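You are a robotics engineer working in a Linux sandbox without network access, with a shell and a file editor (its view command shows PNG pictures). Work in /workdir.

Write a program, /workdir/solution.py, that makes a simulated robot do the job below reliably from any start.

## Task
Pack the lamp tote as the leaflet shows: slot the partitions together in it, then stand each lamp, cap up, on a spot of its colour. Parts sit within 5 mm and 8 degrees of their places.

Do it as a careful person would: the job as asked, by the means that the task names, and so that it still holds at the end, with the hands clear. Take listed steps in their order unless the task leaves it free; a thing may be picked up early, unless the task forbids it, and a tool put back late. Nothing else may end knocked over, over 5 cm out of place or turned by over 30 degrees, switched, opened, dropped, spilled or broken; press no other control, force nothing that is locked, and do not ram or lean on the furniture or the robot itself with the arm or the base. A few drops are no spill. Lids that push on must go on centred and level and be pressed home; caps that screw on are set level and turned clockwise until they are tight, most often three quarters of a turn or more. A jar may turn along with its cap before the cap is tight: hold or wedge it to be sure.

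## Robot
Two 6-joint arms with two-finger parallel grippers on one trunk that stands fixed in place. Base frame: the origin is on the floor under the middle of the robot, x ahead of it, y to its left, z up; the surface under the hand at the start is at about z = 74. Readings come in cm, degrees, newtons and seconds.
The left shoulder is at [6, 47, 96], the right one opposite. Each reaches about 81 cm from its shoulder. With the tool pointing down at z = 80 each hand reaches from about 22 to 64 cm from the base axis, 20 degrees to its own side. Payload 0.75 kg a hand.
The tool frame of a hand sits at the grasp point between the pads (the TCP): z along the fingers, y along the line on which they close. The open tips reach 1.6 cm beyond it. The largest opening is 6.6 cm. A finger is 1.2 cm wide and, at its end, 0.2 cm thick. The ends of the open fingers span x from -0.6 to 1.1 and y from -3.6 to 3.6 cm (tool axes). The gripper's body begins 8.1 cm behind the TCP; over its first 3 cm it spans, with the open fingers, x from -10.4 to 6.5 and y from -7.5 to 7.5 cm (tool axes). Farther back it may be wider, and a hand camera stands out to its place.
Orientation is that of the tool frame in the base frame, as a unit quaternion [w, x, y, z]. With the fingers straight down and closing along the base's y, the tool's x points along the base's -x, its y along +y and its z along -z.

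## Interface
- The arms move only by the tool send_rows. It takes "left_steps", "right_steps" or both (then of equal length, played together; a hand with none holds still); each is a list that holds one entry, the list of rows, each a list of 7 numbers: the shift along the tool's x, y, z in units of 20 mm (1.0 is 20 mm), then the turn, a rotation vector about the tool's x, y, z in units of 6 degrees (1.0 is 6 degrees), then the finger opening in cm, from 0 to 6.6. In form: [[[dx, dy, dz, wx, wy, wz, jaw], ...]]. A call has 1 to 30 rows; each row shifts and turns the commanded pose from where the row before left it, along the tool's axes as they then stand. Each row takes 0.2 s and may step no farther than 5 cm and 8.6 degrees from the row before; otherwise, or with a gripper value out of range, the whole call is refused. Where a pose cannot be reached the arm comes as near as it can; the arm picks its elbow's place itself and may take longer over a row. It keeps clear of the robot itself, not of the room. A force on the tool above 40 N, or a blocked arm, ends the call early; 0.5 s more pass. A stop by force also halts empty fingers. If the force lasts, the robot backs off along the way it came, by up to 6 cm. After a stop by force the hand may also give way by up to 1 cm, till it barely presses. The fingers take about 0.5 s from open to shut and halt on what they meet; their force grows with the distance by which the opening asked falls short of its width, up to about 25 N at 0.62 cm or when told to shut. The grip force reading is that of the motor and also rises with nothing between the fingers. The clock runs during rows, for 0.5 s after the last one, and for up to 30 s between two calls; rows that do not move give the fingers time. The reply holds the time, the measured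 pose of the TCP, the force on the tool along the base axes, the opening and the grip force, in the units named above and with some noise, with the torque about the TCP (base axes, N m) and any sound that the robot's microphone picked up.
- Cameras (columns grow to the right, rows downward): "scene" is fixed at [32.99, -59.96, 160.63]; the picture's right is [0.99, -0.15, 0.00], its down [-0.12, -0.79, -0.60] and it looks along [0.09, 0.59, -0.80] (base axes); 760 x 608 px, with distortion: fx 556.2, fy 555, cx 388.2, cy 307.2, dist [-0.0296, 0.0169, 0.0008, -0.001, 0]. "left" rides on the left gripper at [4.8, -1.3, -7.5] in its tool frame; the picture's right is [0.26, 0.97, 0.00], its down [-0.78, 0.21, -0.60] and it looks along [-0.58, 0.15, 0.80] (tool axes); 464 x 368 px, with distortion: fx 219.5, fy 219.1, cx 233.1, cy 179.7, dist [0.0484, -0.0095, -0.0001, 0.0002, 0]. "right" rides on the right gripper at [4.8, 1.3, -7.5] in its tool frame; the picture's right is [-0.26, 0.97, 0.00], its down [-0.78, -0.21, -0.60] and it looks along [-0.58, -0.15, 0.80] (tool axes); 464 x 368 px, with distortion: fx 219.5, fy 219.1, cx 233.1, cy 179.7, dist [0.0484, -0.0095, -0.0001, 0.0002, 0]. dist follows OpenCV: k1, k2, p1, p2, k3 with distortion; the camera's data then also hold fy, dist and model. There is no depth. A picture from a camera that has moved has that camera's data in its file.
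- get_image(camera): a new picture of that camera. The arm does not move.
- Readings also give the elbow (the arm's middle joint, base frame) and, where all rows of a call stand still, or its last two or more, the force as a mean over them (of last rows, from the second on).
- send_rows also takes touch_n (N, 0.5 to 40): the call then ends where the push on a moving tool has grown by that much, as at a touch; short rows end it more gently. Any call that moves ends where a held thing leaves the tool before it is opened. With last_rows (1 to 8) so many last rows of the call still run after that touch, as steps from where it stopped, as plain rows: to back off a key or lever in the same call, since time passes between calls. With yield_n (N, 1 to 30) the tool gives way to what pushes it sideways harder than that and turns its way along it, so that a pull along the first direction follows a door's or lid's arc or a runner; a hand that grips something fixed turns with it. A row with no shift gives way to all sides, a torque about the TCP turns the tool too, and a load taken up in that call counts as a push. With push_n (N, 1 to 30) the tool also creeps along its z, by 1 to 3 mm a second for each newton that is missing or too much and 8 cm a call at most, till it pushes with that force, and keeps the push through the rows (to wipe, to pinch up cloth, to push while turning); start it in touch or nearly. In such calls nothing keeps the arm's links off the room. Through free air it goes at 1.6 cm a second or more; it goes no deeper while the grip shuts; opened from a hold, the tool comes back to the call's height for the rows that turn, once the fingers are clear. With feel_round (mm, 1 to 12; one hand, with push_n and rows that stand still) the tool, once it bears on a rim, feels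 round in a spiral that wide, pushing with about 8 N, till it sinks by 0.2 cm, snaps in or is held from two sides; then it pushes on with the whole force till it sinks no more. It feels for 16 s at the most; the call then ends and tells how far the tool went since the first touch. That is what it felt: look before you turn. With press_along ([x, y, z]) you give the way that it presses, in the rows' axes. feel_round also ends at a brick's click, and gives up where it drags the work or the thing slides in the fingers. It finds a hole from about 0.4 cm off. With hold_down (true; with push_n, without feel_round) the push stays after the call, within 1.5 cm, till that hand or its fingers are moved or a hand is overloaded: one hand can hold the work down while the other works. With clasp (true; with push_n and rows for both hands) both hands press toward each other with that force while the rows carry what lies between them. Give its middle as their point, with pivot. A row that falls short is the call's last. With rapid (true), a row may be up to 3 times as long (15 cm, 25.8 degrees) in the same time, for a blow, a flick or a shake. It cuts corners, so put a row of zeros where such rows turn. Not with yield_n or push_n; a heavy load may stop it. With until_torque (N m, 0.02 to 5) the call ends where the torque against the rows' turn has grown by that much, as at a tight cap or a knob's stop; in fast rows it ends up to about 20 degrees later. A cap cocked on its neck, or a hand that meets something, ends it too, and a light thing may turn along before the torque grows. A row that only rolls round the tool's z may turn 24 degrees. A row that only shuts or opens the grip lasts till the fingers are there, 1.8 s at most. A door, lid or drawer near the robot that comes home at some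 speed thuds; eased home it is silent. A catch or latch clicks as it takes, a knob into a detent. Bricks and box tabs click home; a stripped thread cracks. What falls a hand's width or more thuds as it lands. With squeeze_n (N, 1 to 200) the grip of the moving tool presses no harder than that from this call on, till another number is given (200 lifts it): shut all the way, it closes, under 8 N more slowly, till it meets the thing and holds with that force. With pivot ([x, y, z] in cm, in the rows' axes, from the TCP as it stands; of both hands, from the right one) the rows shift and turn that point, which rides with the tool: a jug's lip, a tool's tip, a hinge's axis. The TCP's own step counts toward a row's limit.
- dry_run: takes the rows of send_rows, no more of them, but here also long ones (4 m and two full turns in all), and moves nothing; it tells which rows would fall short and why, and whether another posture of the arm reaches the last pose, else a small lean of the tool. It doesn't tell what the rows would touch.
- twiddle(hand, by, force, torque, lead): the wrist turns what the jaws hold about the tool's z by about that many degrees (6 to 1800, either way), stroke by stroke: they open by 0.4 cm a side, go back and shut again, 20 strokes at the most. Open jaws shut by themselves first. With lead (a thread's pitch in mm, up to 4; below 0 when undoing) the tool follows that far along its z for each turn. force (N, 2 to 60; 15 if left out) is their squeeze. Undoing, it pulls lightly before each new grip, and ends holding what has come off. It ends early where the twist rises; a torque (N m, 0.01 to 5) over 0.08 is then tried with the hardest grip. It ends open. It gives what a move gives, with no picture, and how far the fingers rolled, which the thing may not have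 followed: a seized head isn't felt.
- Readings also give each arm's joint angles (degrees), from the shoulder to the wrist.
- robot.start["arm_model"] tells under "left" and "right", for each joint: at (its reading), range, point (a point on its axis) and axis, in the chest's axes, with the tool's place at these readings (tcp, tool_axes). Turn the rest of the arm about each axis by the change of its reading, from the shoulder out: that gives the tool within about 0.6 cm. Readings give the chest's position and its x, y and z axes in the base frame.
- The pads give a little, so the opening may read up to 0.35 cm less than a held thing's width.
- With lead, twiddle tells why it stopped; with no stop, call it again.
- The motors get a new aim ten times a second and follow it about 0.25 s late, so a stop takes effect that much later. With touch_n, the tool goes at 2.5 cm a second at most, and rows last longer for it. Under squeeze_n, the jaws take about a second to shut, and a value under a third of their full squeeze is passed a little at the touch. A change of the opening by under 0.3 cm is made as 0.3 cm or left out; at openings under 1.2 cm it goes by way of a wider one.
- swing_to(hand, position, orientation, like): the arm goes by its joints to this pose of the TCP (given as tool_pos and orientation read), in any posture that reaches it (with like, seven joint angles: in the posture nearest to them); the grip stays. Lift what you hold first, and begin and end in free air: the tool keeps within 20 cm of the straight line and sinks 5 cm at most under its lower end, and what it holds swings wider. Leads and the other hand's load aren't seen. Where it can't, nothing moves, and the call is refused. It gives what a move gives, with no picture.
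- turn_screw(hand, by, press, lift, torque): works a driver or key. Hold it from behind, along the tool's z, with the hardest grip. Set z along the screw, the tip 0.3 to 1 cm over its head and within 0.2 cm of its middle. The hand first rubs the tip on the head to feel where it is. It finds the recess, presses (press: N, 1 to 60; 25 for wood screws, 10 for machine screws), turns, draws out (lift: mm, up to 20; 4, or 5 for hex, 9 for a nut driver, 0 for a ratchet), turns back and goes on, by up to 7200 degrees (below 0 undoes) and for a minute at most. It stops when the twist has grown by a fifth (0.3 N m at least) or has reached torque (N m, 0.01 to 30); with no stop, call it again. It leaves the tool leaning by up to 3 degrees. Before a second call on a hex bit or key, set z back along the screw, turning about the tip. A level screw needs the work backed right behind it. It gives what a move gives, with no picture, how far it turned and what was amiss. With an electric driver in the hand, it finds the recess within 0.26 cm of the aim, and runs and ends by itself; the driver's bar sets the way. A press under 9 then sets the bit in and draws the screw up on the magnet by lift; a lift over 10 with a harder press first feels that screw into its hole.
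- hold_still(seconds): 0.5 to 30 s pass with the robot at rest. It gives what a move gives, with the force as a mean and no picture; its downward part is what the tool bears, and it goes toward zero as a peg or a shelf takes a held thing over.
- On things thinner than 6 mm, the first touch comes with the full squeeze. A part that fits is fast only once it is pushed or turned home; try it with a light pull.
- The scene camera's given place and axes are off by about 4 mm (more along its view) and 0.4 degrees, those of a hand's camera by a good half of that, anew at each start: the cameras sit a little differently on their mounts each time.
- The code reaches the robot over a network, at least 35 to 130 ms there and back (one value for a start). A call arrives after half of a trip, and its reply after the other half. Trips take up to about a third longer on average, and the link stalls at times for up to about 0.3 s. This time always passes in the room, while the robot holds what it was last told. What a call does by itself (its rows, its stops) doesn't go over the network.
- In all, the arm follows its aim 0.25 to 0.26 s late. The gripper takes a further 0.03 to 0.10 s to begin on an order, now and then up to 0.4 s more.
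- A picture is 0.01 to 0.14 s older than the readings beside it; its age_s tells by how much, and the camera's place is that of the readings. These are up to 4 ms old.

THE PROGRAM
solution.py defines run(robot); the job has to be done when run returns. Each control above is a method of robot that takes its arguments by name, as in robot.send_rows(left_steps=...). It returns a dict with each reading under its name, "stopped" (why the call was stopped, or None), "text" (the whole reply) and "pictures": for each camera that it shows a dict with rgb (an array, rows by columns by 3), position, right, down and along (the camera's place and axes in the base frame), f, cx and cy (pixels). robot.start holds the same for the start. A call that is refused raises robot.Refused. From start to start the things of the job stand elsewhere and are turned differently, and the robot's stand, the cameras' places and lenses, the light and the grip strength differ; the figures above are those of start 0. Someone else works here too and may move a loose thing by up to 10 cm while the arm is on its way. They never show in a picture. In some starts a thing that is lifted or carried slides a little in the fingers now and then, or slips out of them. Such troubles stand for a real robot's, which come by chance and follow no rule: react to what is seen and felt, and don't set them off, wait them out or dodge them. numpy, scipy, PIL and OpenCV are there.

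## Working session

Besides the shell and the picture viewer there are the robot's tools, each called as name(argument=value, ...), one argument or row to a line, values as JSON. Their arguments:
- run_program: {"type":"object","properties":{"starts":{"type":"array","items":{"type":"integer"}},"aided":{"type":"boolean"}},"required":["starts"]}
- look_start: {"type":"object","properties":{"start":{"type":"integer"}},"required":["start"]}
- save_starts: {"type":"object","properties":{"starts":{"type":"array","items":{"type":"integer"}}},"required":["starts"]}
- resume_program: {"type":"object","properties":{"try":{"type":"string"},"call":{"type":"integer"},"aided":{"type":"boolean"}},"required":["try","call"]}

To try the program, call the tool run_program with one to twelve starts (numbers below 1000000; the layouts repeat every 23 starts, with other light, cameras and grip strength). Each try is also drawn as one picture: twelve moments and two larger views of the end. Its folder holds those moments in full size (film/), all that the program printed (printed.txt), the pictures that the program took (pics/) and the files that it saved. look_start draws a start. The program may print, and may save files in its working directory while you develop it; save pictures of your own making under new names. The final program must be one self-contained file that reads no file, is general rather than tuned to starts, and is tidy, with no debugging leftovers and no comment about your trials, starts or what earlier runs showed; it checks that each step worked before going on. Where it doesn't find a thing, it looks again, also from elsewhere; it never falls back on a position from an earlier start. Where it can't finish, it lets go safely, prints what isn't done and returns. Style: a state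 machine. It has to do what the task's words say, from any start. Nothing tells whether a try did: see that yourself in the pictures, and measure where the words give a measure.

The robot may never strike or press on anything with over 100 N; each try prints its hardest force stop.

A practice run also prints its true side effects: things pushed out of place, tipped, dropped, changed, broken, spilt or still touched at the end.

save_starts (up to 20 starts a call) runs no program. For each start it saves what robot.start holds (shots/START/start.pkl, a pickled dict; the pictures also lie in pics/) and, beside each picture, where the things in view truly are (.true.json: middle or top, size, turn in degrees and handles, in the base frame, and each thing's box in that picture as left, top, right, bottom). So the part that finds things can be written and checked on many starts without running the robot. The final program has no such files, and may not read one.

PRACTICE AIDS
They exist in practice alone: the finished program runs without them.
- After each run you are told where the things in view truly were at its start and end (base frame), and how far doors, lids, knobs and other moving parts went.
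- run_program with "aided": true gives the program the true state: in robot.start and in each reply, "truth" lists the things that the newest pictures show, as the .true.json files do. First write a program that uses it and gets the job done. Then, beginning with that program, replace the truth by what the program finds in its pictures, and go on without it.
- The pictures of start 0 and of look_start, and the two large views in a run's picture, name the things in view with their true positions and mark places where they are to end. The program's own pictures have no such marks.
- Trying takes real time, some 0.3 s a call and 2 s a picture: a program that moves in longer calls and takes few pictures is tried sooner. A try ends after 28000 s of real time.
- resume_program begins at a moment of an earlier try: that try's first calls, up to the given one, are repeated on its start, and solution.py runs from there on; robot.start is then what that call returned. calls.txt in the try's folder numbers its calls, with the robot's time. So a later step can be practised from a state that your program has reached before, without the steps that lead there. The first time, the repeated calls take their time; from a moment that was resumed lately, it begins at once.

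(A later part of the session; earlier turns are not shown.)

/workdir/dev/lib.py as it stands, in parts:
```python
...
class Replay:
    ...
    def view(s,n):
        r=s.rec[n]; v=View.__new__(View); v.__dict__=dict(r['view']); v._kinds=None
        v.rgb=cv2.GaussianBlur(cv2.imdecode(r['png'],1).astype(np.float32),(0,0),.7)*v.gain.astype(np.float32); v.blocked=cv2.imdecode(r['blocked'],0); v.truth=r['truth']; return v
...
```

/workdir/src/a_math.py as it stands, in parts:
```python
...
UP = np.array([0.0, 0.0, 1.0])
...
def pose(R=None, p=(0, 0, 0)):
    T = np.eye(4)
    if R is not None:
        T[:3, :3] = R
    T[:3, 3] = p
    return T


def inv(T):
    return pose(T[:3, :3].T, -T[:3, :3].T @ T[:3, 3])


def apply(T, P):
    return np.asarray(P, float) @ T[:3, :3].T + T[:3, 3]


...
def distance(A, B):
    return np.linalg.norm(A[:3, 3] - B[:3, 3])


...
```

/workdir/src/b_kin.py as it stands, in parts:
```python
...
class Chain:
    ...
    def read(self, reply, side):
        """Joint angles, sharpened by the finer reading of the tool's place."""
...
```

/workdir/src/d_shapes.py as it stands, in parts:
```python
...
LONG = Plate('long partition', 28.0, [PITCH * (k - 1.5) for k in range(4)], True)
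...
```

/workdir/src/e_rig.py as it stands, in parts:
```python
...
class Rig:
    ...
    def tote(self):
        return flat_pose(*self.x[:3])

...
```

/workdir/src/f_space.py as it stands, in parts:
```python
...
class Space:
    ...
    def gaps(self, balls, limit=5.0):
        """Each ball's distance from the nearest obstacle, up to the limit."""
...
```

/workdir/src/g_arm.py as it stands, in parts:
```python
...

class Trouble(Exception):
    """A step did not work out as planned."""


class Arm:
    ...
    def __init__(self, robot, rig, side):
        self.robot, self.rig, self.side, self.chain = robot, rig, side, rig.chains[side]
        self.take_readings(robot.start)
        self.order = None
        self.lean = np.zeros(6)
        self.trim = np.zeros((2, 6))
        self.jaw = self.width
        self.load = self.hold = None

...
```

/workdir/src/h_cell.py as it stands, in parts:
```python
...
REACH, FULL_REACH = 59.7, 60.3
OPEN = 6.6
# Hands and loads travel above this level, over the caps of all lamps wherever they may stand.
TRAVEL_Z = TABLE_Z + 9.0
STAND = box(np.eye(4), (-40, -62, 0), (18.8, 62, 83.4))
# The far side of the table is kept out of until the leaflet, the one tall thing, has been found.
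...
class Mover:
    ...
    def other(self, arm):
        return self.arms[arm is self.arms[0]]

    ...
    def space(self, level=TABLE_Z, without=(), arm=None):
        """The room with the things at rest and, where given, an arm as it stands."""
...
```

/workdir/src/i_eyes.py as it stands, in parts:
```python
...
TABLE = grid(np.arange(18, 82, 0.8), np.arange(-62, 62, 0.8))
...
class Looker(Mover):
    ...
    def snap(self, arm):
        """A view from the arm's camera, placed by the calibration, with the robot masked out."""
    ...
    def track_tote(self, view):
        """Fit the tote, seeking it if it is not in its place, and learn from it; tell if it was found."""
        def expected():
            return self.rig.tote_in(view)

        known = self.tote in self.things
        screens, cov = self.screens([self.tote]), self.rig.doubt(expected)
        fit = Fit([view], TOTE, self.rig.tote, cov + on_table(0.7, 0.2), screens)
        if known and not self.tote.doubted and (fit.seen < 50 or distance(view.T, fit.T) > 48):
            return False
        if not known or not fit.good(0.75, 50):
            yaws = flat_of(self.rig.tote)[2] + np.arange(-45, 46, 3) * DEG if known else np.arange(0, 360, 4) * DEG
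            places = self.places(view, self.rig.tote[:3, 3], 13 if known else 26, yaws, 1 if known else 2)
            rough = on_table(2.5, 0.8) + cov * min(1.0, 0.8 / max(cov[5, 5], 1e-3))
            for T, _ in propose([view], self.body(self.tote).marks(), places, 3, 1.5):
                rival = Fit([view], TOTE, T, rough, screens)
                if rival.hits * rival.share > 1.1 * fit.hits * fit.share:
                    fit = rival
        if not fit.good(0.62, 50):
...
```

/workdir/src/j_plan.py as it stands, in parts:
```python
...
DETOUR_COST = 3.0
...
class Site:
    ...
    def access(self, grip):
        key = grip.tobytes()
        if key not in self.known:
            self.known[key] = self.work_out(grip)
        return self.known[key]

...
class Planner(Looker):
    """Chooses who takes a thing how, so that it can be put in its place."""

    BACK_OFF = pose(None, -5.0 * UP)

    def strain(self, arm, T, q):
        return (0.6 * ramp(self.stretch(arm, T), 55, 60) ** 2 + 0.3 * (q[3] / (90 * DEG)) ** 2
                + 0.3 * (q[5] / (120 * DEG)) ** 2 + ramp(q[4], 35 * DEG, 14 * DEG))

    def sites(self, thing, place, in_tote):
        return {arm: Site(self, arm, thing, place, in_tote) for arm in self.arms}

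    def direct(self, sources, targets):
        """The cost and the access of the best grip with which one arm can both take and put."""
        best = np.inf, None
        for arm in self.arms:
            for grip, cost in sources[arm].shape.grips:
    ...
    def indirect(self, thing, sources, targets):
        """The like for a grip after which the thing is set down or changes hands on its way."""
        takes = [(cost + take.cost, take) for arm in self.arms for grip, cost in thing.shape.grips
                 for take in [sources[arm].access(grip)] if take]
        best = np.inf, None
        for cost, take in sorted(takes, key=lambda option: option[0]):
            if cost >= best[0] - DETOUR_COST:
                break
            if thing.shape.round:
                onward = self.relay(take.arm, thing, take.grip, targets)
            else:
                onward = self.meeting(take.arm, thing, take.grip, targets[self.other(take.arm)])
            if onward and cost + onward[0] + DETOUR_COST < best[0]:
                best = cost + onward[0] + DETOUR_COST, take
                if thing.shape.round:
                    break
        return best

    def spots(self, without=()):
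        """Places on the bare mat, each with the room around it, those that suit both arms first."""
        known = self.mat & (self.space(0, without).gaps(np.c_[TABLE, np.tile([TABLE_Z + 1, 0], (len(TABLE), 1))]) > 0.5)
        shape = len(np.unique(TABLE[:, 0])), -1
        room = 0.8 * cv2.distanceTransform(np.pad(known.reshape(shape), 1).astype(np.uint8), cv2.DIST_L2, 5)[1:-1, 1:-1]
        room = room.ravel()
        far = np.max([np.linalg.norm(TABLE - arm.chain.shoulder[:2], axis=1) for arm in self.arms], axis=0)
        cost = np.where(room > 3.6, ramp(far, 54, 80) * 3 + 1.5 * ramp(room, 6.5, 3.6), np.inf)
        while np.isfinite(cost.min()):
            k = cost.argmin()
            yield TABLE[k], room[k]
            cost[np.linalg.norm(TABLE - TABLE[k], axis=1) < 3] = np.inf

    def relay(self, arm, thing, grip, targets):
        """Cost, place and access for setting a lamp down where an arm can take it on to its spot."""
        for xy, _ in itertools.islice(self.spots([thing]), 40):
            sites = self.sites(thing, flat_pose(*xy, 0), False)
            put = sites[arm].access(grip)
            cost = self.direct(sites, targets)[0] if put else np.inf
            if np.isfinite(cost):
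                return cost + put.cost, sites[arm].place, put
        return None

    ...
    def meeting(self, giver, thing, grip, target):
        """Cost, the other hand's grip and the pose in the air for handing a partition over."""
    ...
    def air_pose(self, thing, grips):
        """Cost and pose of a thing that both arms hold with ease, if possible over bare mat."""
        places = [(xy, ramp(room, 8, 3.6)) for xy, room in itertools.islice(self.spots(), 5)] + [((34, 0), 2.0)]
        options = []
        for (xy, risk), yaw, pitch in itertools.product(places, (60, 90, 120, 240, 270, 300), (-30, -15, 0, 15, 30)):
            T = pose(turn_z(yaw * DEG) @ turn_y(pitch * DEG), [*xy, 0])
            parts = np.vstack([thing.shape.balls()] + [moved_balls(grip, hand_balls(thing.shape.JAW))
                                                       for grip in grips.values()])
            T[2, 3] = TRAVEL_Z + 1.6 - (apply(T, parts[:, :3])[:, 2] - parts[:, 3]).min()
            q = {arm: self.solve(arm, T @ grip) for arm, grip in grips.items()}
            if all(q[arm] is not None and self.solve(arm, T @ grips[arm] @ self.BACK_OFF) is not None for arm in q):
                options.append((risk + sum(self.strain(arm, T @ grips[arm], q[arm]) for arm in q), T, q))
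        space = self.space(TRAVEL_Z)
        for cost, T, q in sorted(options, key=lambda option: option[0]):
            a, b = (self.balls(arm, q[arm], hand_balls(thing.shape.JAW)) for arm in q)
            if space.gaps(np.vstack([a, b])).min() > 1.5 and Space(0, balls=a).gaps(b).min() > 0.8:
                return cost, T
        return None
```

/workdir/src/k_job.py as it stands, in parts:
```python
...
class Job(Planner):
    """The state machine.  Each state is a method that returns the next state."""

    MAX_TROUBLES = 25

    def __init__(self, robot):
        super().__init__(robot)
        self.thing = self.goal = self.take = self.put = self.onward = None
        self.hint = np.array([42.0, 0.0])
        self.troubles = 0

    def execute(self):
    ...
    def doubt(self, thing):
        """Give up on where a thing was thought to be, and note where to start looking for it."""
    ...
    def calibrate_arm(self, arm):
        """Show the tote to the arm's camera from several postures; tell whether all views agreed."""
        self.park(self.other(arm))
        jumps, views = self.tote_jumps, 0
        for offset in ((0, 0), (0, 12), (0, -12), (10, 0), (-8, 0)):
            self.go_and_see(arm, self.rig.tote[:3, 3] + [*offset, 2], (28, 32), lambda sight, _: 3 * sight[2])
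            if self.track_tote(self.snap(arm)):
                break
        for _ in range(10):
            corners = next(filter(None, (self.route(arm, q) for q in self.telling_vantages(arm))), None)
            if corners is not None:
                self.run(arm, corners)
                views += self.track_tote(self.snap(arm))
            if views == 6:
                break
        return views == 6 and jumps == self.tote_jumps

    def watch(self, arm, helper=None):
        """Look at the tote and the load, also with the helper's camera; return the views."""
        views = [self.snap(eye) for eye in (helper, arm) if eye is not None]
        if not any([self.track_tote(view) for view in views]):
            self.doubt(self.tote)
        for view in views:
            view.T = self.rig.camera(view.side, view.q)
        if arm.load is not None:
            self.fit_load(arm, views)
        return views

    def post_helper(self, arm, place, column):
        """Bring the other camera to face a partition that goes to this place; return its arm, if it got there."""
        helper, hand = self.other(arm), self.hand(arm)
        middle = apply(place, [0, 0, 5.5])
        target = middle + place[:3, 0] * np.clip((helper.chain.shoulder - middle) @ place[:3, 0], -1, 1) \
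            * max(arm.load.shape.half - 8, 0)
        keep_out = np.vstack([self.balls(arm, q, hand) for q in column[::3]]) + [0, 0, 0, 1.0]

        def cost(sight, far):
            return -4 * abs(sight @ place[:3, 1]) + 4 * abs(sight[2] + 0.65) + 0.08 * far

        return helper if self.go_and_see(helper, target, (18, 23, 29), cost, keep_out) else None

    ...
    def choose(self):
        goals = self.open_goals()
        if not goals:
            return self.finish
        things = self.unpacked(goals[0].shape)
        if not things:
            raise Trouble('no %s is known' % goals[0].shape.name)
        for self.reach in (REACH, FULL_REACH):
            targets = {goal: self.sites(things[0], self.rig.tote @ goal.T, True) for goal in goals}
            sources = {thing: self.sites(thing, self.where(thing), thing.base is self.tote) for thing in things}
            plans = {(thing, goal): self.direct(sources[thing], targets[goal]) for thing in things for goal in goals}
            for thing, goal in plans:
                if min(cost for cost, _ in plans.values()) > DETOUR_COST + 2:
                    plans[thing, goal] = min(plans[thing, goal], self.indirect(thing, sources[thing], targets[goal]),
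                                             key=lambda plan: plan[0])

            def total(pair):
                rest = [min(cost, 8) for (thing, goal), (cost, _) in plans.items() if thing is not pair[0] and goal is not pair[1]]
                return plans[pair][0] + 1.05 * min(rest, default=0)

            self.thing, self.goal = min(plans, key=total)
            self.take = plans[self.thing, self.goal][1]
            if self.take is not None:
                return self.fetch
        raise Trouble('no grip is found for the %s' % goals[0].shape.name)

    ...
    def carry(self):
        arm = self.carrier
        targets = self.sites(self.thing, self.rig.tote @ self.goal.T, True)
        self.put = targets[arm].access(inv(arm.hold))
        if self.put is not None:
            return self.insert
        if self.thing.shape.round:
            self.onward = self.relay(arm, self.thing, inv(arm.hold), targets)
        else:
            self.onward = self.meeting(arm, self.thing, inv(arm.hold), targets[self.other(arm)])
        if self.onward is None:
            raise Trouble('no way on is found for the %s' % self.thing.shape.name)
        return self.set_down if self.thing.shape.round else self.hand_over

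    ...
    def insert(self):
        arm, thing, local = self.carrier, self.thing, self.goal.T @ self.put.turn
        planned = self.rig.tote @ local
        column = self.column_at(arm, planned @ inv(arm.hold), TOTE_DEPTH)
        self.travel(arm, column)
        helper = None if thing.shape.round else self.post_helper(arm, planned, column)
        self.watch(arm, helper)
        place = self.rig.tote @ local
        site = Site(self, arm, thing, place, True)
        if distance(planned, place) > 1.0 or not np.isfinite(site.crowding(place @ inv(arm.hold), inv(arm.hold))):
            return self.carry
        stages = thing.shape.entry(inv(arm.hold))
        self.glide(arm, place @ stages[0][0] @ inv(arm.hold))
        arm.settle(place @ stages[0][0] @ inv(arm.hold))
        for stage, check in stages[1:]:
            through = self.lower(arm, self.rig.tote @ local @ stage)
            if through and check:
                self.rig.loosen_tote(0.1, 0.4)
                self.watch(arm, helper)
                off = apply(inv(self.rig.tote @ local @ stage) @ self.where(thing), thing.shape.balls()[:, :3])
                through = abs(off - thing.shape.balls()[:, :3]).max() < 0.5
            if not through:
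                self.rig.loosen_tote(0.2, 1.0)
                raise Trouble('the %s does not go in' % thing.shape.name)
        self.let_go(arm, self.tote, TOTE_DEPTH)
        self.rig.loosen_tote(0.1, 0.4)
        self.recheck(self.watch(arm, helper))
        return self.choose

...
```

View /workdir/tmp/a.png

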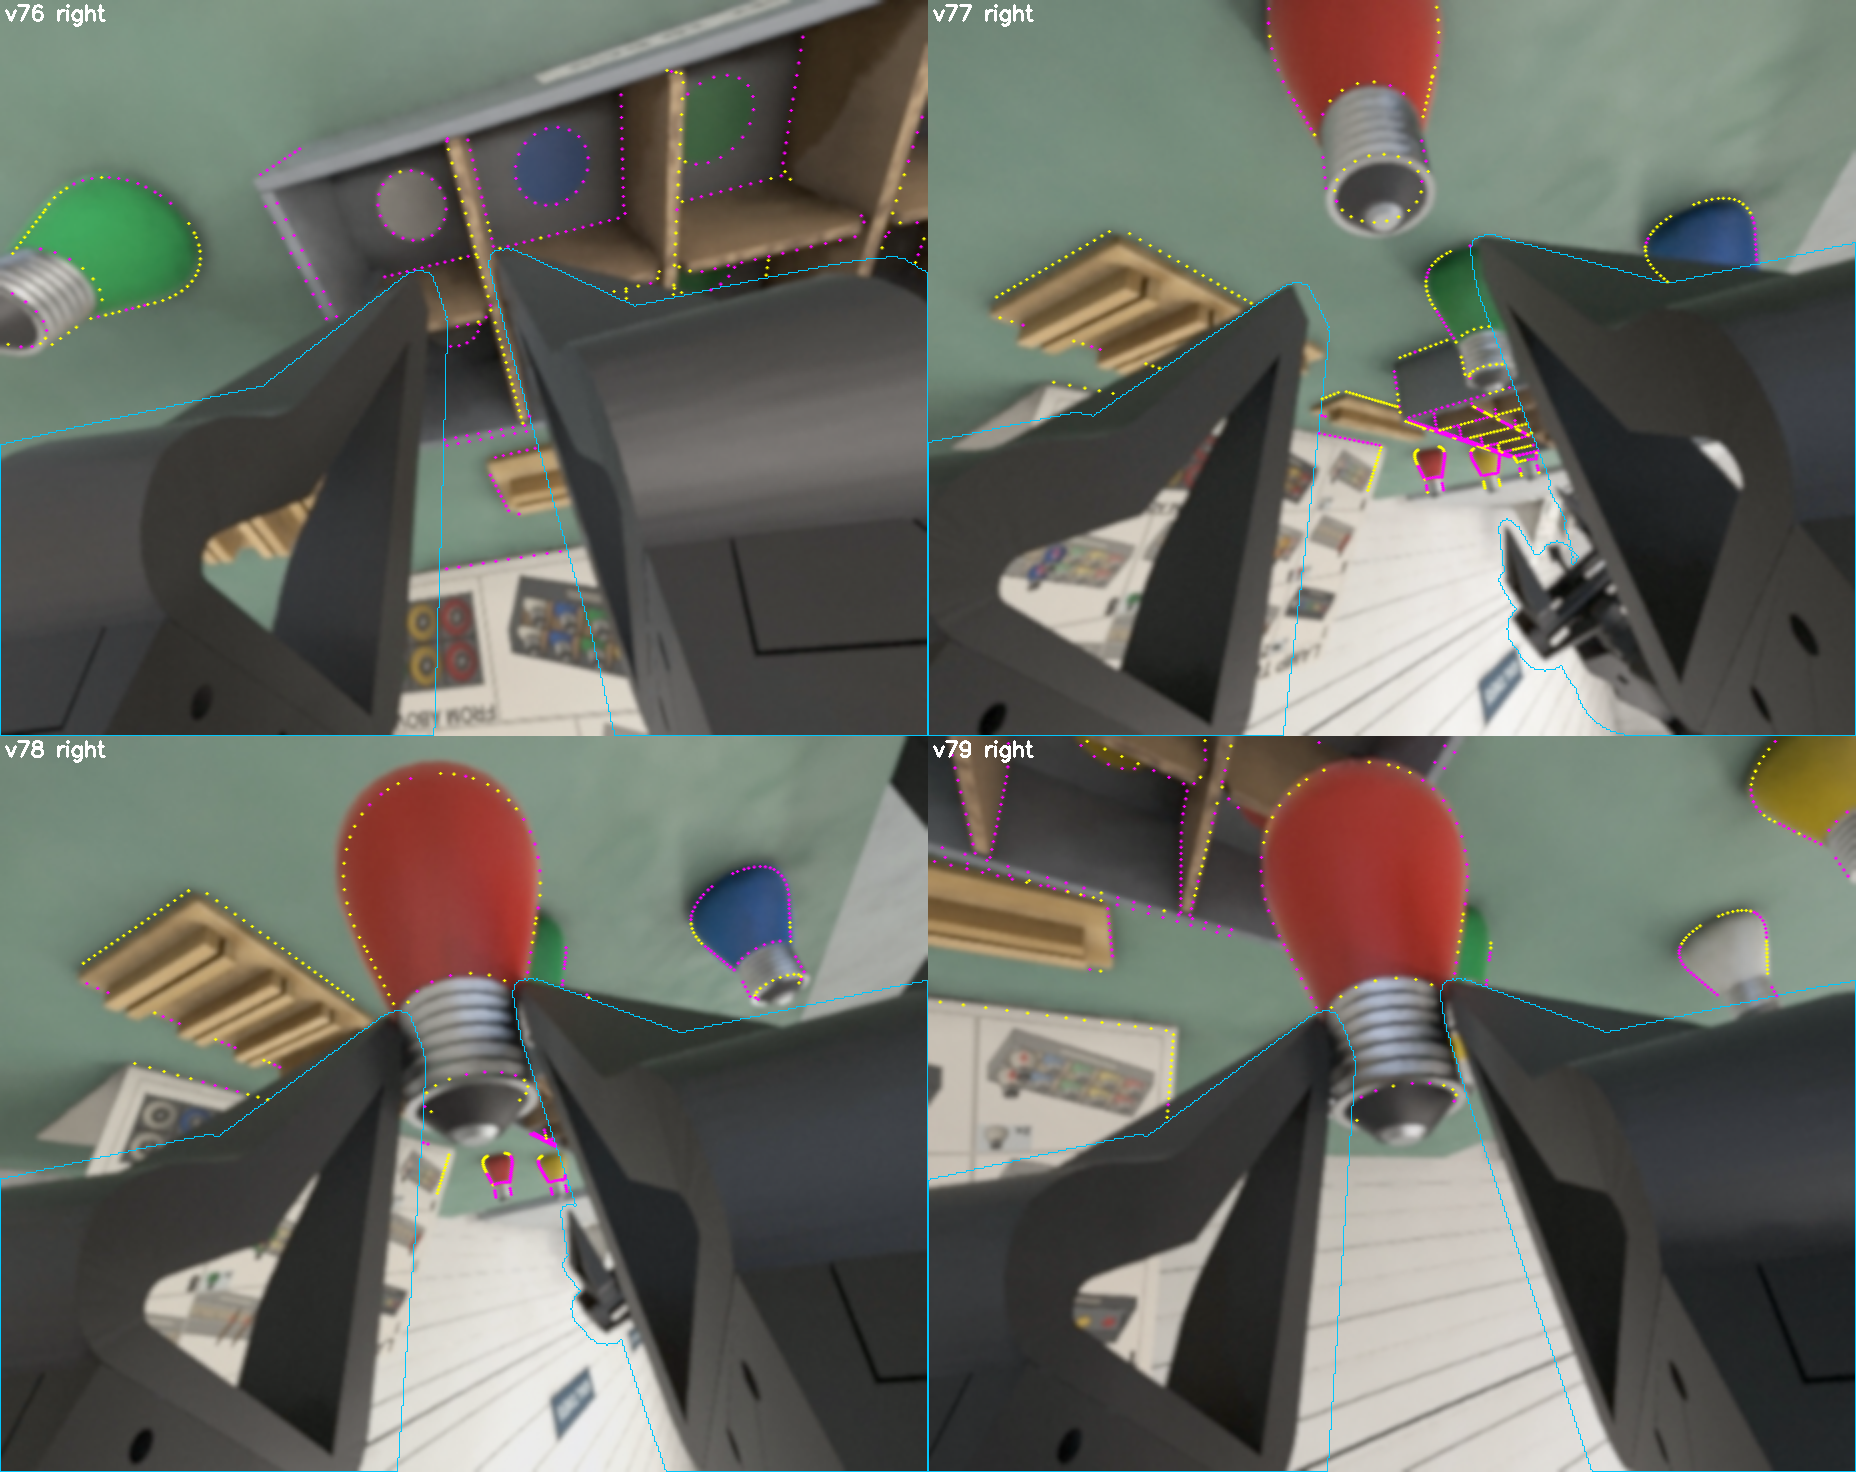

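```bash
cd /workdir; python - <<'E'
import re
def sub(f,a,b,n=1):
    s=open(f).read(); assert s.count(a)>=1,(f,a); open(f,'w').write(s.replace(a,b) if n==0 else s.replace(a,b,n))
sub('src/g_arm.py',"        self.jaw = self.width\n","        self.jaw = OPEN\n")
sub('src/g_arm.py',"class Trouble(Exception):","OPEN = 6.6\n\n\nclass Trouble(Exception):")
sub('src/h_cell.py',"OPEN = 6.6\n","")
# tote tracking: None = cannot tell
sub('src/i_eyes.py','''        """Fit the tote, seeking it if it is not in its place, and learn from it; tell if it was found."""''',
'''        """Fit the tote, seeking it if it is not in its place, and learn from it.

        Tell whether it was found; None if the view shows too little of its place to say.
        """''')
sub('src/i_eyes.py','''        if known and not self.tote.doubted and (fit.seen < 50 or distance(view.T, fit.T) > 48):
            return False
''','''        if known and not self.tote.doubted:
            slight = fit.hits < 50 and (fit.seen < 25 or fit.share > 0.7)
            if slight or distance(view.T, fit.T) > 48:
                return None
''')
sub('src/k_job.py','''        if not any([self.track_tote(view) for view in views]):
            self.doubt(self.tote)''','''        found = [self.track_tote(view) for view in views]
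        if False in found and True not in found:
            self.doubt(self.tote)''')
sub('src/k_job.py',"views += self.track_tote(self.snap(arm))","views += bool(self.track_tote(self.snap(arm)))")
sub('src/k_job.py','''        """Bring the other camera to face a partition that goes to this place; return its arm, if it got there."""
        helper, hand = self.other(arm), self.hand(arm)
        middle = apply(place, [0, 0, 5.5])
        target = middle + place[:3, 0] * np.clip((helper.chain.shoulder - middle) @ place[:3, 0], -1, 1) \\
            * max(arm.load.shape.half - 8, 0)
''','''        """Bring the other camera to face a load that goes to this place; return its arm, if it got there."""
        helper, hand = self.other(arm), self.hand(arm)
        target, across = apply(place, [0, 0, 5.5]), (place @ inv(arm.hold))[:3, 1]
        if arm.load.shape is LONG:
            target += 6 * place[:3, 0] * np.sign((helper.chain.shoulder - target) @ place[:3, 0])
''')
sub('src/k_job.py',"return -4 * abs(sight @ place[:3, 1])","return -4 * abs(sight @ across)")
sub('src/k_job.py',"helper = None if thing.shape.round else self.post_helper(arm, planned, column)","helper = self.post_helper(arm, planned, column)")
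sub('src/k_job.py',"    MAX_TROUBLES = 25","    MAX_TROUBLES = 8")
# planner speed
sub('src/j_plan.py','''        takes = [(cost + take.cost, take) for arm in self.arms for grip, cost in thing.shape.grips
                 for take in [sources[arm].access(grip)] if take]
        best = np.inf, None
        for cost, take in sorted(takes, key=lambda option: option[0]):
            if cost >= best[0] - DETOUR_COST:
                break
            if thing.shape.round:
                onward = self.relay(take.arm, thing, take.grip, targets)
            else:
                onward = self.meeting(take.arm, thing, take.grip, targets[self.other(take.arm)])
            if onward and cost + onward[0] + DETOUR_COST < best[0]:
                best = cost + onward[0] + DETOUR_COST, take
                if thing.shape.round:
                    break
        return best
''','''        takes, plans = [], []
        for arm in self.arms:
            if thing.shape.round or any(targets[self.other(arm)].access(grip) for grip, _ in thing.shape.grips):
                takes += [(cost + take.cost, take) for grip, cost in thing.shape.grips
                          for take in [sources[arm].access(grip)] if take]
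        for cost, take in sorted(takes, key=lambda option: option[0]):
            if thing.shape.round:
                onward = self.relay(take.arm, thing, take.grip, targets)
            else:
                onward = self.meeting(take.arm, thing, take.grip, targets[self.other(take.arm)])
            if onward:
                plans.append((cost + onward[0] + DETOUR_COST, take))
                if len(plans) == (1 if thing.shape.round else 8):
                    break
        return min(plans, key=lambda plan: plan[0], default=(np.inf, None))
''')
sub('src/j_plan.py','''    def spots(self, without=()):
        """Places on the bare mat, each with the room around it, those that suit both arms first."""
        known = self.mat & (self.space(0, without).gaps(''','''    def find_clearings(self):
        """List places on the bare mat, each with the room around it, those that suit both arms first."""
        known = self.mat & (self.space(0).gaps(''')
sub('src/j_plan.py','''        while np.isfinite(cost.min()):
            k = cost.argmin()
            yield TABLE[k], room[k]
''','''        self.clearings = []
        while np.isfinite(cost.min()) and len(self.clearings) < 40:
            k = cost.argmin()
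            self.clearings.append((TABLE[k], room[k]))
''')
sub('src/j_plan.py',"for xy, _ in itertools.islice(self.spots([thing]), 40):","for xy, _ in self.clearings:")
sub('src/j_plan.py',"in itertools.islice(self.spots(), 5)]","in self.clearings[:5]]")
sub('src/j_plan.py','''    BACK_OFF = pose(None, -5.0 * UP)
''','''    BACK_OFF = pose(None, -5.0 * UP)

    def __init__(self, robot):
        super().__init__(robot)
        self.clearings = []
''')
sub('src/k_job.py','''            for thing, goal in plans:
                if min(cost for cost, _ in plans.values()) > DETOUR_COST + 2:
                    plans[thing, goal] = min(plans[thing, goal], self.indirect(thing, sources[thing], targets[goal]),
                                             key=lambda plan: plan[0])
''','''            if min(cost for cost, _ in plans.values()) > DETOUR_COST + 2:
                self.find_clearings()
                for thing, goal in plans:
                    detour = self.indirect(thing, sources[thing], targets[goal])
                    plans[thing, goal] = min(plans[thing, goal], detour, key=lambda plan: plan[0])
                    if detour[0] < DETOUR_COST + 5:
                        break
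''')
sub('src/k_job.py','''            return self.insert
        if self.thing.shape.round:''','''            return self.insert
        self.find_clearings()
        if self.thing.shape.round:''')
E
python dev/build.py dev/dbg.py; (export OMP_NUM_THREADS=1; nohup python dev/plantest.py 3 5 7 9 11 13 15 17 19 21 > tmp/pt1.txt 2>&1 &  nohup python dev/plantest.py 0 4 6 8 10 12 14 16 18 20 22 > tmp/pt2.txt 2>&1 &) ; sleep 100; cat tmp/pt1.txt tmp/pt2.txt
```

```text
3 13s/2 | lo L(-10.2,3.5)30 >L(-10.2,3.5)30:0.2 | sh R(-3.0,3.5)20 >R(-3.0,3.5)20:0.8 | sh R(-4.8,3.5)20f ~[33. -4.] >L(-1.8,3.5)30:0.4 | sh R(-2.4,3.5)10 >R(-2.4,3.5)10:0.1 | sh R(-3.0,3.5)0 >R(-3.0,3.5)0:0.1 | re R40 >R40f:0.2 | re L10 >L10f:0.2 | ye L20 >L20:0.0 | ye L10 >L10f:0.2 | gr L20 >L20f:0.0 | gr R20 >R20f:0.1 | bl L20 >L20:0.3 | bl R10 >R10:0.2 | wh L40 >L40f:1.6 | wh L0 _[30. -1.] | wh R0 >R0:0.2
5 10s/1 | lo R(-0.6,3.5)0 >R(0.6,3.5)0f:0.0 | sh R(-3.0,3.5)0 >R(-3.0,3.5)0:0.1 | sh R(2.4,3.5)0 >R(2.4,3.5)0:0.1 | sh R(2.4,3.5)0 >R(2.4,3.5)0:0.0 | sh R(2.4,3.5)0 >R(2.4,3.5)0:0.0 | re L10 >L10:0.2 | re R10 >R10f:0.1 | ye L20 >L20:0.0 | ye L10 >L10f:0.2 | gr L20 >L20:0.2 | gr R0 >R0f:0.2 | bl R0 >R0f:0.2 | bl R10 >R10:0.2 | wh R0 >R0f:0.2 | wh L0 _[26. -3.] | wh R0 >R0:0.2
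7 13s/3 | lo L(-6.6,3.5)20 >L(-6.6,3.5)20:0.1 | sh R(-2.4,3.5)20 >R(-2.4,3.5)20:0.4 | sh R(-4.8,3.5)20f ~[ 30. -16.] >L(-1.8,3.5)30:1.5 | sh R(-3.0,3.5)10 >R(-3.0,3.5)10:0.1 | sh R(-3.0,3.5)0 >R(-3.0,3.5)0:0.0 | re L10 >L10f:0.2 | re L0 >L0f:0.2 | ye L10 >L10f:0.2 | ye L0 >L0f:0.2 | gr R10 >R10:0.3 | gr L20 >L20:0.0 | bl L20 >L20:0.1 | bl R20 >R20f:0.0 | wh L30 >L30f:0.8 | wh R10 >R10:0.2
9 3s/0 TROUBLE choose no grip is found for the long partition
11 11s/1 | lo R(-5.4,3.5)20 >R(5.4,3.5)20f:0.2 | sh R(-2.4,3.5)10 >R(-2.4,3.5)10:0.0 | sh R(-3.0,3.5)0 >R(-3.0,3.5)0:0.0 | sh R(2.4,3.5)0 >R(2.4,3.5)0:0.0 | sh R(2.4,3.5)0 >R(2.4,3.5)0:0.0 | re R10 >R10:0.2 | re R20 >R20f:0.0 | ye L0 _[30. -1.] | ye L50f _[39.  1.] | ye R10 >R10f:0.2 | ye R0 >R0:0.2 | gr R20 >R20f:0.0 | gr L30 _[30. -1.] | gr R0 >R0:0.2 | bl R0 >R0:0.2 | bl R0 >R0:0.2 | wh R30 >R30f:0.4 | wh L20 _[30. -1.] | wh R0 >R0f:0.2
13 11s/1 | lo R(-4.2,3.5)10 >R(4.2,3.5)10f:0.1 | sh R(-3.0,3.5)0 >R(-3.0,3.5)0:0.1 | sh R(2.4,3.5)0 >R(2.4,3.5)0:0.0 | sh R(2.4,3.5)0 >R(2.4,3.5)0:0.0 | sh R(2.4,3.5)0 >R(2.4,3.5)0:0.0 | re R10 >R10f:0.2 | re L0 >L0:0.2 | ye R0 >R0f:0.3 | ye L0 >L0:0.3 | gr L20 >L20:0.0 | gr R0 >R0f:0.2 | bl R10 >R10f:0.2 | bl R0 >R0f:0.2 | wh R30 >R30f:0.4 | wh L10 _[24. -4.] | wh R0 >R0f:0.2
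15 10s/2 | lo L(-10.2,3.5)10 >L(-10.2,3.5)10:0.1 | sh R(-2.4,4.0)30 >R(-2.4,4.0)30:0.5 | sh R(-3.0,3.5)10 >R(-3.0,3.5)10:0.2 | sh R(-3.0,3.5)0 >R(-3.0,3.5)0:0.0 | sh R(2.4,3.5)0 >R(2.4,3.5)0:0.0 | re L20 >L20:0.0 | re L0 >L0f:0.2 | ye L10 >L10:0.2 | ye L0 >L0:0.2 | gr R20 >R20:0.0 | gr L10 >L10:0.2 | bl L20 >L20f:0.2 | bl R10 >R10:0.2 | wh L30 >L30:0.9 | wh L0 _[30. -1.] | wh R0 >R0:0.2
17 15s/3 | lo R(-4.2,3.5)10 >R(4.2,3.5)10f:0.0 | sh R(-3.6,3.5)0 >R(-3.6,3.5)0:0.2 | sh R(-3.6,3.5)10f ~[47.  9.] >L(-1.8,4.0)40:0.6 | sh R(2.4,3.5)0 >R(2.4,3.5)0:0.1 | sh R(2.4,3.5)0 >R(2.4,3.5)0:0.1 | re R20 >R20f:0.4 | re L20 >L20f:0.3 | ye L0 >L0:0.2 | ye L0 >L0:0.2 | gr R0 >R0f:0.2 | gr L0 >L0:0.2 | bl L10 >L10f:0.2 | bl R0 >R0:0.2 | wh L20 >L20:0.3 | wh L20 >L20f:0.0
19 9s/1 | lo R(-6.6,3.5)20 >R(6.6,3.5)20f:0.1 | sh R(-1.8,4.0)40 >R(1.8,4.0)40f:1.2 | sh R(-3.0,3.5)10 >R(-3.0,3.5)10:0.4 | sh R(-2.4,3.5)10 >R(-2.4,3.5)10:0.1 | sh R(-3.0,3.5)0 >R(-3.0,3.5)0:0.0 | re R30 >R30:0.2 | re L20 >L20:0.0 | ye L20 >L20:0.2 | ye L10 >L10f:0.4 | gr L40 >L40:1.4 | gr R20 >R20f:0.1 | bl L40 >L40f:2.4 | bl R10 >R10:0.3 | wh R20 >R20f:0.0 | wh L0 _[30. -1.] | wh R0 >R0:0.2
0 15s/3 | lo L(-11.4,3.5)20 >L(-11.4,3.5)20:0.1 | sh R(-2.4,3.5)20 >R(-2.4,3.5)20:0.3 | sh R(-4.8,3.5)20f ~[30. -8.] >L(1.8,3.5)30f:1.5 | sh R(-2.4,3.5)10 >R(-2.4,3.5)10:0.1 | sh R(-3.0,3.5)0 >R(-3.0,3.5)0:0.0 | re R30 >R30f:0.3 | re L20 >L20:0.0 | ye L10 >L10f:0.2 | ye L0 >L0:0.2 | gr L20 >L20:0.0 | gr R10 >R10:0.2 | bl L20 >L20f:0.1 | bl R10 >R10:0.2 | wh L30 >L30f:0.7 | wh R20 >R20f:0.0
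4 11s/1 | lo R(-5.4,3.5)10 >R(5.4,3.5)10f:0.1 | sh R(-3.0,3.5)0 >R(-3.0,3.5)0:0.1 | sh R(2.4,3.5)0 >R(2.4,3.5)0:0.0 | sh R(2.4,3.5)0 >R(2.4,3.5)0:0.0 | sh R(2.4,3.5)0 >R(2.4,3.5)0:0.0 | re R0 >R0f:0.4 | re L10 >L10f:0.2 | ye L10 >L10f:0.2 | ye R10 >R10:0.2 | gr L20 >L20:0.1 | gr R0 >R0f:0.2 | bl R20 >R20:0.3 | bl R0 >R0f:0.2 | wh R0 >R0f:0.2 | wh L0 _[26. -3.] | wh R0 >R0:0.2
6 24s/6 | lo L(-10.2,3.5)20 >L(-10.2,3.5)20:0.1 | sh R(-3.6,3.5)10f ~[30.  3.] >L(1.8,4.0)40f:0.4 | sh R(-3.6,3.5)20 ~[30.  6.] >L(1.8,4.0)40:3.2 | sh R(-3.0,3.5)10 >R(-3.0,3.5)10:0.4 | sh R(-3.6,3.5)10f ~[30.  3.] >L(1.8,4.0)40f:0.3 | re L50f >L50f:1.0 | re L0 >L0:0.2 | ye L30 >L30f:0.3 | ye L10 >L10:0.2 | gr L30 >L30:0.9 | gr R30 >R30f:0.1 | bl L20 >L20:0.2 | bl L10 >L10f:0.3 | wh L30 >L30:1.0 | wh L20 >L20f:0.3
8 12s/2 | lo R(-5.4,3.5)10 >R(5.4,3.5)10f:0.1 | sh R(-3.0,3.5)10 >R(-3.0,3.5)10:0.4 | sh R(-3.0,3.5)0 >R(-3.0,3.5)0:0.1 | sh R(2.4,3.5)0 >R(2.4,3.5)0:0.1 | sh R(2.4,3.5)0 >R(2.4,3.5)0:0.0 | re R20 >R20f:0.0 | re L20 >L20f:0.0 | ye L10 >L10:0.2 | ye L0 >L0f:0.2 | gr L10 >L10f:0.2 | gr R10 >R10f:0.2 | bl R0 >R0:0.2 | bl R0 >R0f:0.2 | wh R50 >R50f:0.5 | wh L40 >L40:1.8
10 11s/1 | lo R(-6.6,3.5)10 >R(6.6,3.5)10f:0.1 | sh R(-3.0,3.5)0 >R(-3.0,3.5)0:0.1 | sh R(2.4,3.5)0 >R(2.4,3.5)0:0.1 | sh R(-3.0,3.5)0 >R(-3.0,3.5)0:0.1 | sh R(-3.0,3.5)0 >R(-3.0,3.5)0:0.0 | re L10 >L10f:0.2 | re R0 >R0:0.3 | ye L20 >L20:0.0 | ye L10 >L10f:0.2 | gr L30 >L30f:0.5 | gr R0 >R0:0.2 | bl L40 >L40:2.4 | bl R0 >R0:0.2 | wh R20 >R20f:0.3 | wh L0 _[28. -2.] | wh R0 >R0f:0.2
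12 11s/1 | lo L(-10.2,3.5)20 >L(-10.2,3.5)20:0.1 | sh R(-3.0,3.5)10 >R(-3.0,3.5)10:0.5 | sh R(-3.0,3.5)0 >R(-3.0,3.5)0:0.1 | sh R(2.4,3.5)0 >R(2.4,3.5)0:0.0 | sh R(2.4,3.5)0 >R(2.4,3.5)0:0.0 | re R20 >R20f:0.1 | re L10 >L10f:0.2 | ye L30 >L30f:0.8 | ye L20 >L20f:0.0 | gr L20 >L20:0.0 | gr R10 >R10f:0.2 | bl L30 >L30:0.6 | bl R0 >R0f:0.2 | wh L60f >L60f:2.3 | wh R40 >R40f:0.4
```

run_program(
  starts=[1,2,3,4],
  aided=true,
)

```text
start 1: the program ran to its end; ended at 249 s after 105 calls; force stops 0; side effects: none; picture: runs/012_start1/film.png
truly, at the start (base frame, cm): grey lamp tote middle [49.7, 6.6, 76.7], turned -87.0 degrees; long partition middle [61.7, 0.1, 77.3], turned -93.0 degrees; short partition middle [48.4, -18.3, 77.3], turned -9.0 degrees; short partition middle [47.8, -22.3, 77.3], turned -9.0 degrees; short partition middle [47.2, -26.2, 77.3], turned -9.0 degrees; short partition middle [46.6, -30.2, 77.3], turned -9.0 degrees; red reflector lamp middle [74.3, 34.1, 77.8], turned 38.0 degrees; red reflector lamp middle [35.1, -3.9, 77.8], turned 5.0 degrees; yellow reflector lamp middle [43.8, 49.0, 77.8], turned 60.0 degrees; yellow reflector lamp middle [53.3, 46.2, 77.8], turned -83.0 degrees; green reflector lamp middle [32.8, -16.3, 77.8], turned -101.0 degrees; green reflector lamp middle [50.4, 32.3, 77.8], turned 133.0 degrees; blue reflector lamp middle [42.1, 28.7, 77.8], turned -85.0 degrees; blue reflector lamp middle [33.9, 3.0, 77.8], turned -2.0 degrees; white reflector lamp middle [66.4, 28.9, 77.8], turned 176.0 degrees; white reflector lamp middle [33.2, 18.4, 77.8], turned -124.0 degrees
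truly, at the end (base frame, cm): grey lamp tote middle [49.7, 6.6, 76.7], turned -87.0 degrees; long partition middle [61.7, 0.1, 77.3], turned -93.0 degrees; short partition middle [48.4, -18.3, 77.3], turned -9.0 degrees; short partition middle [47.8, -22.3, 77.3], turned -9.0 degrees; short partition middle [47.2, -26.2, 77.3], turned -9.0 degrees; short partition middle [46.6, -30.2, 77.3], turned -9.0 degrees; red reflector lamp middle [74.3, 34.1, 77.8], turned 38.0 degrees; red reflector lamp middle [35.1, -3.9, 77.8], turned 5.0 degrees; yellow reflector lamp middle [43.8, 49.0, 77.8], turned 60.0 degrees; yellow reflector lamp middle [53.3, 46.2, 77.8], turned -83.0 degrees; green reflector lamp middle [32.8, -16.3, 77.8], turned -101.0 degrees; green reflector lamp middle [50.4, 32.3, 77.8], turned 133.0 degrees; blue reflector lamp middle [42.1, 28.7, 77.8], turned -85.0 degrees; blue reflector lamp middle [33.9, 3.0, 77.8], turned -2.0 degrees; white reflector lamp middle [66.4, 28.9, 77.8], turned 176.0 degrees; white reflector lamp middle [33.2, 18.4, 77.8], turned -124.0 degrees
Trouble in choose: no long partition is known
Trouble in choose: no grip is found for the long partition
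Trouble in choose: no grip is found for the long partition
Trouble in choose: no grip is found for the long partition
Trouble in choose: no grip is found for the long partition
Trouble in choose: no grip is found for the long partition
Trouble in choose: no grip is found for the long partition
Trouble in choose: no grip is found for the long partition
Not done: long partition, short partition, short partition, short partition, short partition, red lamp, red lamp, yellow lamp, yellow lamp, green lamp, green lamp, blue lamp, blue lamp, white lamp, white lamp
calls 105 pics 32 clock 248.4 cpu 36

start 2: the program ran to its end; ended at 799 s after 438 calls; force stops 0; side effects: none; picture: runs/012_start2/film.png
truly, at the start (base frame, cm): grey lamp tote middle [41.4, -3.5, 76.7], turned -101.0 degrees; long partition middle [59.0, -4.7, 77.3], turned -89.0 degrees; short partition middle [52.7, -25.9, 77.3], turned -6.0 degrees; short partition middle [52.3, -29.9, 77.3], turned -6.0 degrees; short partition middle [51.9, -33.9, 77.3], turned -6.0 degrees; short partition middle [51.5, -37.9, 77.3], turned -6.0 degrees; red reflector lamp middle [49.4, 20.3, 77.8], turned -169.0 degrees; red reflector lamp middle [41.2, -34.8, 77.8], turned -80.0 degrees; yellow reflector lamp middle [58.7, 36.6, 77.8], turned -12.0 degrees; yellow reflector lamp middle [30.1, 35.0, 77.8], turned 28.0 degrees; green reflector lamp middle [33.2, -33.1, 77.8], turned 80.0 degrees; green reflector lamp middle [39.8, 25.8, 77.8], turned -99.0 degrees; blue reflector lamp middle [34.4, 17.1, 77.8], turned 157.0 degrees; blue reflector lamp middle [28.7, -24.7, 77.8], turned 70.0 degrees; white reflector lamp middle [60.2, 25.5, 77.8], turned -120.0 degrees; white reflector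 lamp middle [28.2, 1.8, 77.8], turned 83.0 degrees
truly, at the end (base frame, cm): grey lamp tote middle [41.5, -3.3, 76.7], turned -101.0 degrees; long partition middle [41.5, -3.3, 76.9], turned -101.0 degrees; short partition middle [39.9, -11.6, 76.9], turned -12.0 degrees; short partition middle [40.9, -6.1, 76.9], turned -11.0 degrees; short partition middle [43.2, 5.2, 76.9], turned -11.0 degrees; short partition middle [42.1, -0.5, 76.9], turned -11.0 degrees; red reflector lamp middle [46.5, 7.3, 78.2], turned -104.0 degrees; red reflector lamp middle [40.9, 8.5, 78.2], turned -121.0 degrees; yellow reflector lamp middle [45.5, 1.7, 78.2], turned -52.0 degrees; yellow reflector lamp middle [39.8, 2.9, 78.2], turned 3.0 degrees; green reflector lamp middle [44.4, -3.9, 78.2], turned 146.0 degrees; green reflector lamp middle [38.6, -2.6, 78.2], turned -169.0 degrees; blue reflector lamp middle [37.7, -8.3, 78.2], turned 86.0 degrees; blue reflector lamp middle [43.2, -9.5, 78.2], turned 60.0 degrees; white reflector lamp middle [36.5, -13.7, 78.2], turned -175.0 degrees; white reflector lamp middle [42.2, -14.8, 78.2], turned 147.0 degrees
The tote is packed.
calls 438 pics 156 clock 798.6 cpu 44

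start 3: the program ran to its end; ended at 1023 s after 563 calls; force stops 0; side effects: none; picture: runs/012_start3/film.png
truly, at the start (base frame, cm): grey lamp tote middle [47.5, -1.1, 76.7], turned -96.0 degrees; long partition middle [62.5, 1.1, 77.3], turned -77.0 degrees; short partition middle [47.0, -21.1, 77.3], turned 14.0 degrees; short partition middle [48.0, -25.0, 77.3], turned 14.0 degrees; short partition middle [48.9, -28.9, 77.3], turned 14.0 degrees; short partition middle [49.9, -32.8, 77.3], turned 14.0 degrees; red reflector lamp middle [33.9, 9.6, 77.8], turned 141.0 degrees; red reflector lamp middle [64.6, -20.5, 77.8], turned 151.0 degrees; yellow reflector lamp middle [48.3, 37.0, 77.8], turned 132.0 degrees; yellow reflector lamp middle [51.1, 22.4, 77.8], turned -83.0 degrees; green reflector lamp middle [50.4, -42.0, 77.8], turned 151.0 degrees; green reflector lamp middle [36.3, 34.5, 77.8], turned 81.0 degrees; blue reflector lamp middle [58.9, 37.4, 77.8], turned -96.0 degrees; blue reflector lamp middle [33.6, -13.4, 77.8], turned 114.0 degrees; white reflector lamp middle [60.2, 27.4, 77.8], turned -95.0 degrees; white reflector lamp middle [41.7, 18.9, 77.8], turned 92.0 degrees
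truly, at the end (base frame, cm): grey lamp tote middle [47.5, -1.1, 76.7], turned -95.0 degrees; long partition middle [47.5, -1.2, 76.9], turned -95.0 degrees; short partition middle [47.7, 1.7, 76.9], turned -6.0 degrees; short partition middle [47.3, -4.0, 76.9], turned -6.0 degrees; short partition middle [46.7, -9.8, 76.9], turned -7.0 degrees; short partition middle [48.3, 7.3, 76.9], turned -5.0 degrees; yellow reflector lamp middle [45.1, 4.7, 78.2], turned -174.0 degrees; yellow reflector lamp middle [50.8, 4.3, 78.2], turned -134.0 degrees; green reflector lamp middle [44.8, -0.9, 78.2], turned 175.0 degrees; green reflector lamp middle [50.3, -1.5, 78.2], turned -15.0 degrees; blue reflector lamp middle [44.2, -6.7, 78.2], turned -157.0 degrees; blue reflector lamp middle [49.9, -7.0, 78.2], turned 165.0 degrees; white reflector lamp middle [43.6, -12.1, 78.2], turned -130.0 degrees; white reflector lamp middle [49.4, -13.0, 78.2], turned -34.0 degrees; wide partition holder middle [48.5, -27.2, 75.1], turned 13.0 degrees
Trouble in insert: the red lamp does not go in
Trouble in fetch: the red lamp is not seen in its place
Trouble in fetch: the left arm was stopped: stopped in row 7 (left hand): the held thing left the tool; the commanded pose is now the measured one
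Trouble in fetch: the white lamp is not seen in its place
The tote is packed.
calls 563 pics 184 clock 1023.2 cpu 59

start 4: the program ran to its end; ended at 818 s after 452 calls; force stops 0; side effects: none; picture: runs/012_start4/film.png
truly, at the start (base frame, cm): grey lamp tote middle [38.5, -8.8, 76.7], turned -88.0 degrees; long partition middle [53.4, -4.7, 77.3], turned -88.0 degrees; short partition middle [49.5, -29.6, 77.3], turned -34.0 degrees; short partition middle [47.3, -32.9, 77.3], turned -34.0 degrees; short partition middle [45.0, -36.2, 77.3], turned -34.0 degrees; short partition middle [42.8, -39.5, 77.3], turned -34.0 degrees; red reflector lamp middle [48.3, 28.3, 77.8], turned 139.0 degrees; red reflector lamp middle [28.4, -52.5, 77.8], turned -165.0 degrees; yellow reflector lamp middle [37.2, 20.2, 77.8], turned 86.0 degrees; yellow reflector lamp middle [24.7, -1.8, 77.8], turned -26.0 degrees; green reflector lamp middle [24.4, -20.3, 77.8], turned 163.0 degrees; green reflector lamp middle [38.3, 11.6, 77.8], turned 1.0 degrees; blue reflector lamp middle [23.4, 14.1, 77.8], turned 49.0 degrees; blue reflector lamp middle [25.0, -41.9, 77.8], turned -103.0 degrees; white reflector lamp middle [50.7, 19.0, 77.8], turned 133.0 degrees; white reflector lamp middle [26.1, -11.9, 77.8], turned 167.0 degrees
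truly, at the end (base frame, cm): grey lamp tote middle [38.5, -8.8, 76.7], turned -88.0 degrees; long partition middle [38.5, -8.7, 76.9], turned -88.0 degrees; short partition middle [38.6, -11.6, 76.9], turned 1.0 degrees; short partition middle [38.7, -17.3, 76.9], turned 1.0 degrees; short partition middle [38.4, -5.8, 76.9], turned 1.0 degrees; short partition middle [38.2, -0.2, 76.9], turned 1.0 degrees; red reflector lamp middle [41.1, 2.7, 78.2], turned 111.0 degrees; red reflector lamp middle [35.4, 2.4, 78.2], turned 172.0 degrees; yellow reflector lamp middle [35.6, -3.1, 78.2], turned 57.0 degrees; yellow reflector lamp middle [41.3, -2.8, 78.2], turned -53.0 degrees; green reflector lamp middle [41.3, -8.8, 78.2], turned 150.0 degrees; green reflector lamp middle [35.6, -8.9, 78.2], turned 48.0 degrees; blue reflector lamp middle [41.6, -14.4, 78.2], turned -100.0 degrees; blue reflector lamp middle [35.8, -14.5, 78.2], turned -71.0 degrees; white reflector lamp middle [41.7, -20.0, 78.2], turned 75.0 degrees; white reflector lamp middle [36.1, -20.2, 78.2], turned 62.0 degrees
The tote is packed.
calls 452 pics 156 clock 818.0 cpu 42
```

```bash
cd /workdir; tail -5 tmp/pt2.txt; tail -1 tmp/pt1.txt; ls runs
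```

```text
14 16s/3 | lo L(-6.6,3.5)10 >L(-6.6,3.5)10:0.0 | sh R(-2.4,3.5)20 >R(-2.4,3.5)20:0.5 | sh R(-3.6,3.5)10f ~[28. -9.] >L(-1.8,4.0)40:0.5 | sh R(-2.4,3.5)10 >R(-2.4,3.5)10:0.1 | sh R(-3.0,3.5)0 >R(-3.0,3.5)0:0.0 | re R40 >R40f:0.2 | re L0 >L0:0.2 | ye L0 >L0f:0.2 | ye L0 >L0:0.2 | gr R10 >R10f:0.3 | gr L10 >L10f:0.2 | bl R0 >R0f:0.3 | bl L10 >L10f:0.2 | wh L20 >L20f:0.0 | wh R20 >R20:0.0
16 11s/1 | lo R(-5.4,3.5)10 >R(5.4,3.5)10f:0.1 | sh R(-3.0,3.5)0 >R(-3.0,3.5)0:0.1 | sh R(2.4,3.5)0 >R(2.4,3.5)0:0.0 | sh R(2.4,3.5)0 >R(2.4,3.5)0:0.0 | sh R(2.4,3.5)0 >R(2.4,3.5)0:0.0 | re R0 >R0f:0.4 | re L10 >L10:0.2 | ye L0 >L0f:0.3 | ye L10 >L10:0.2 | gr L20 >L20f:0.0 | gr R0 >R0:0.2 | bl R0 >R0:0.2 | bl R0 >R0:0.2 | wh L40 >L40f:2.5 | wh L0 _[24. -4.] | wh R0 >R0f:0.2
18 11s/2 | lo R(-0.6,3.5)0 >R(0.6,3.5)0f:0.0 | sh R(-2.4,3.5)10 >R(-2.4,3.5)10:0.2 | sh R(-3.0,3.5)0 >R(-3.0,3.5)0:0.1 | sh R(2.4,3.5)0 >R(2.4,3.5)0:0.0 | sh R(2.4,3.5)0 >R(2.4,3.5)0:0.0 | re R10 >R10:0.3 | re L20 >L20:0.1 | ye L0 >L0:0.3 | ye R0 >R0f:0.3 | gr R0 >R0f:0.2 | gr L10 >L10f:0.2 | bl L20 >L20f:0.2 | bl R0 >R0f:0.2 | wh L30 >L30f:1.0 | wh R20 >R20f:0.3
20 3s/0 TROUBLE choose no grip is found for the long partition
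22 10s/1 | lo L(-10.2,4.0)30 >L(-10.2,4.0)30:0.2 | sh R(-3.0,3.5)20 >R(-3.0,3.5)20:0.7 | sh R(-2.4,3.5)10 >R(-2.4,3.5)10:0.1 | sh R(-3.0,3.5)0 >R(-3.0,3.5)0:0.0 | sh R(2.4,3.5)0 >R(2.4,3.5)0:0.0 | re R20 >R20f:0.3 | re L10 >L10f:0.3 | ye R20 >R20:0.2 | ye L20 >L20:0.0 | gr L20 >L20:0.3 | gr R20 >R20:0.0 | bl L40 >L40:1.7 | bl R10 >R10:0.2 | wh R0 >R0:0.2 | wh L10 _[30. -1.] | wh R0 >R0:0.2
21 17s/4 | lo L(-10.2,3.5)20 >L(-10.2,3.5)20:0.1 | sh R(-3.6,3.5)20 ~[30.  9.] >L(1.8,4.0)40:1.8 | sh R(-3.6,3.5)10f ~[30.  9.] >L(-1.8,4.0)40:0.4 | sh R(-3.0,3.5)20 >R(-3.0,3.5)20:0.7 | sh R(-2.4,3.5)10 >R(-2.4,3.5)10:0.1 | re L0 >L0f:0.2 | re R0 _[29. -8.] | re L10 >L10:0.2 | ye L30 >L30f:0.3 | ye L20 >L20:0.0 | gr R20 >R20f:0.3 | gr L10 >L10f:0.2 | bl L20 >L20:0.1 | bl L10 >L10f:0.2 | wh L30 >L30f:0.9 | wh L20 >L20:0.1
003_start0
004_start0
004_start10
004_start17
005_start2
006_start0
007_start0
008_start0
009_start0
010_start0
011_start0
011_start2
012_start1
012_start2
012_start3
012_start4
```

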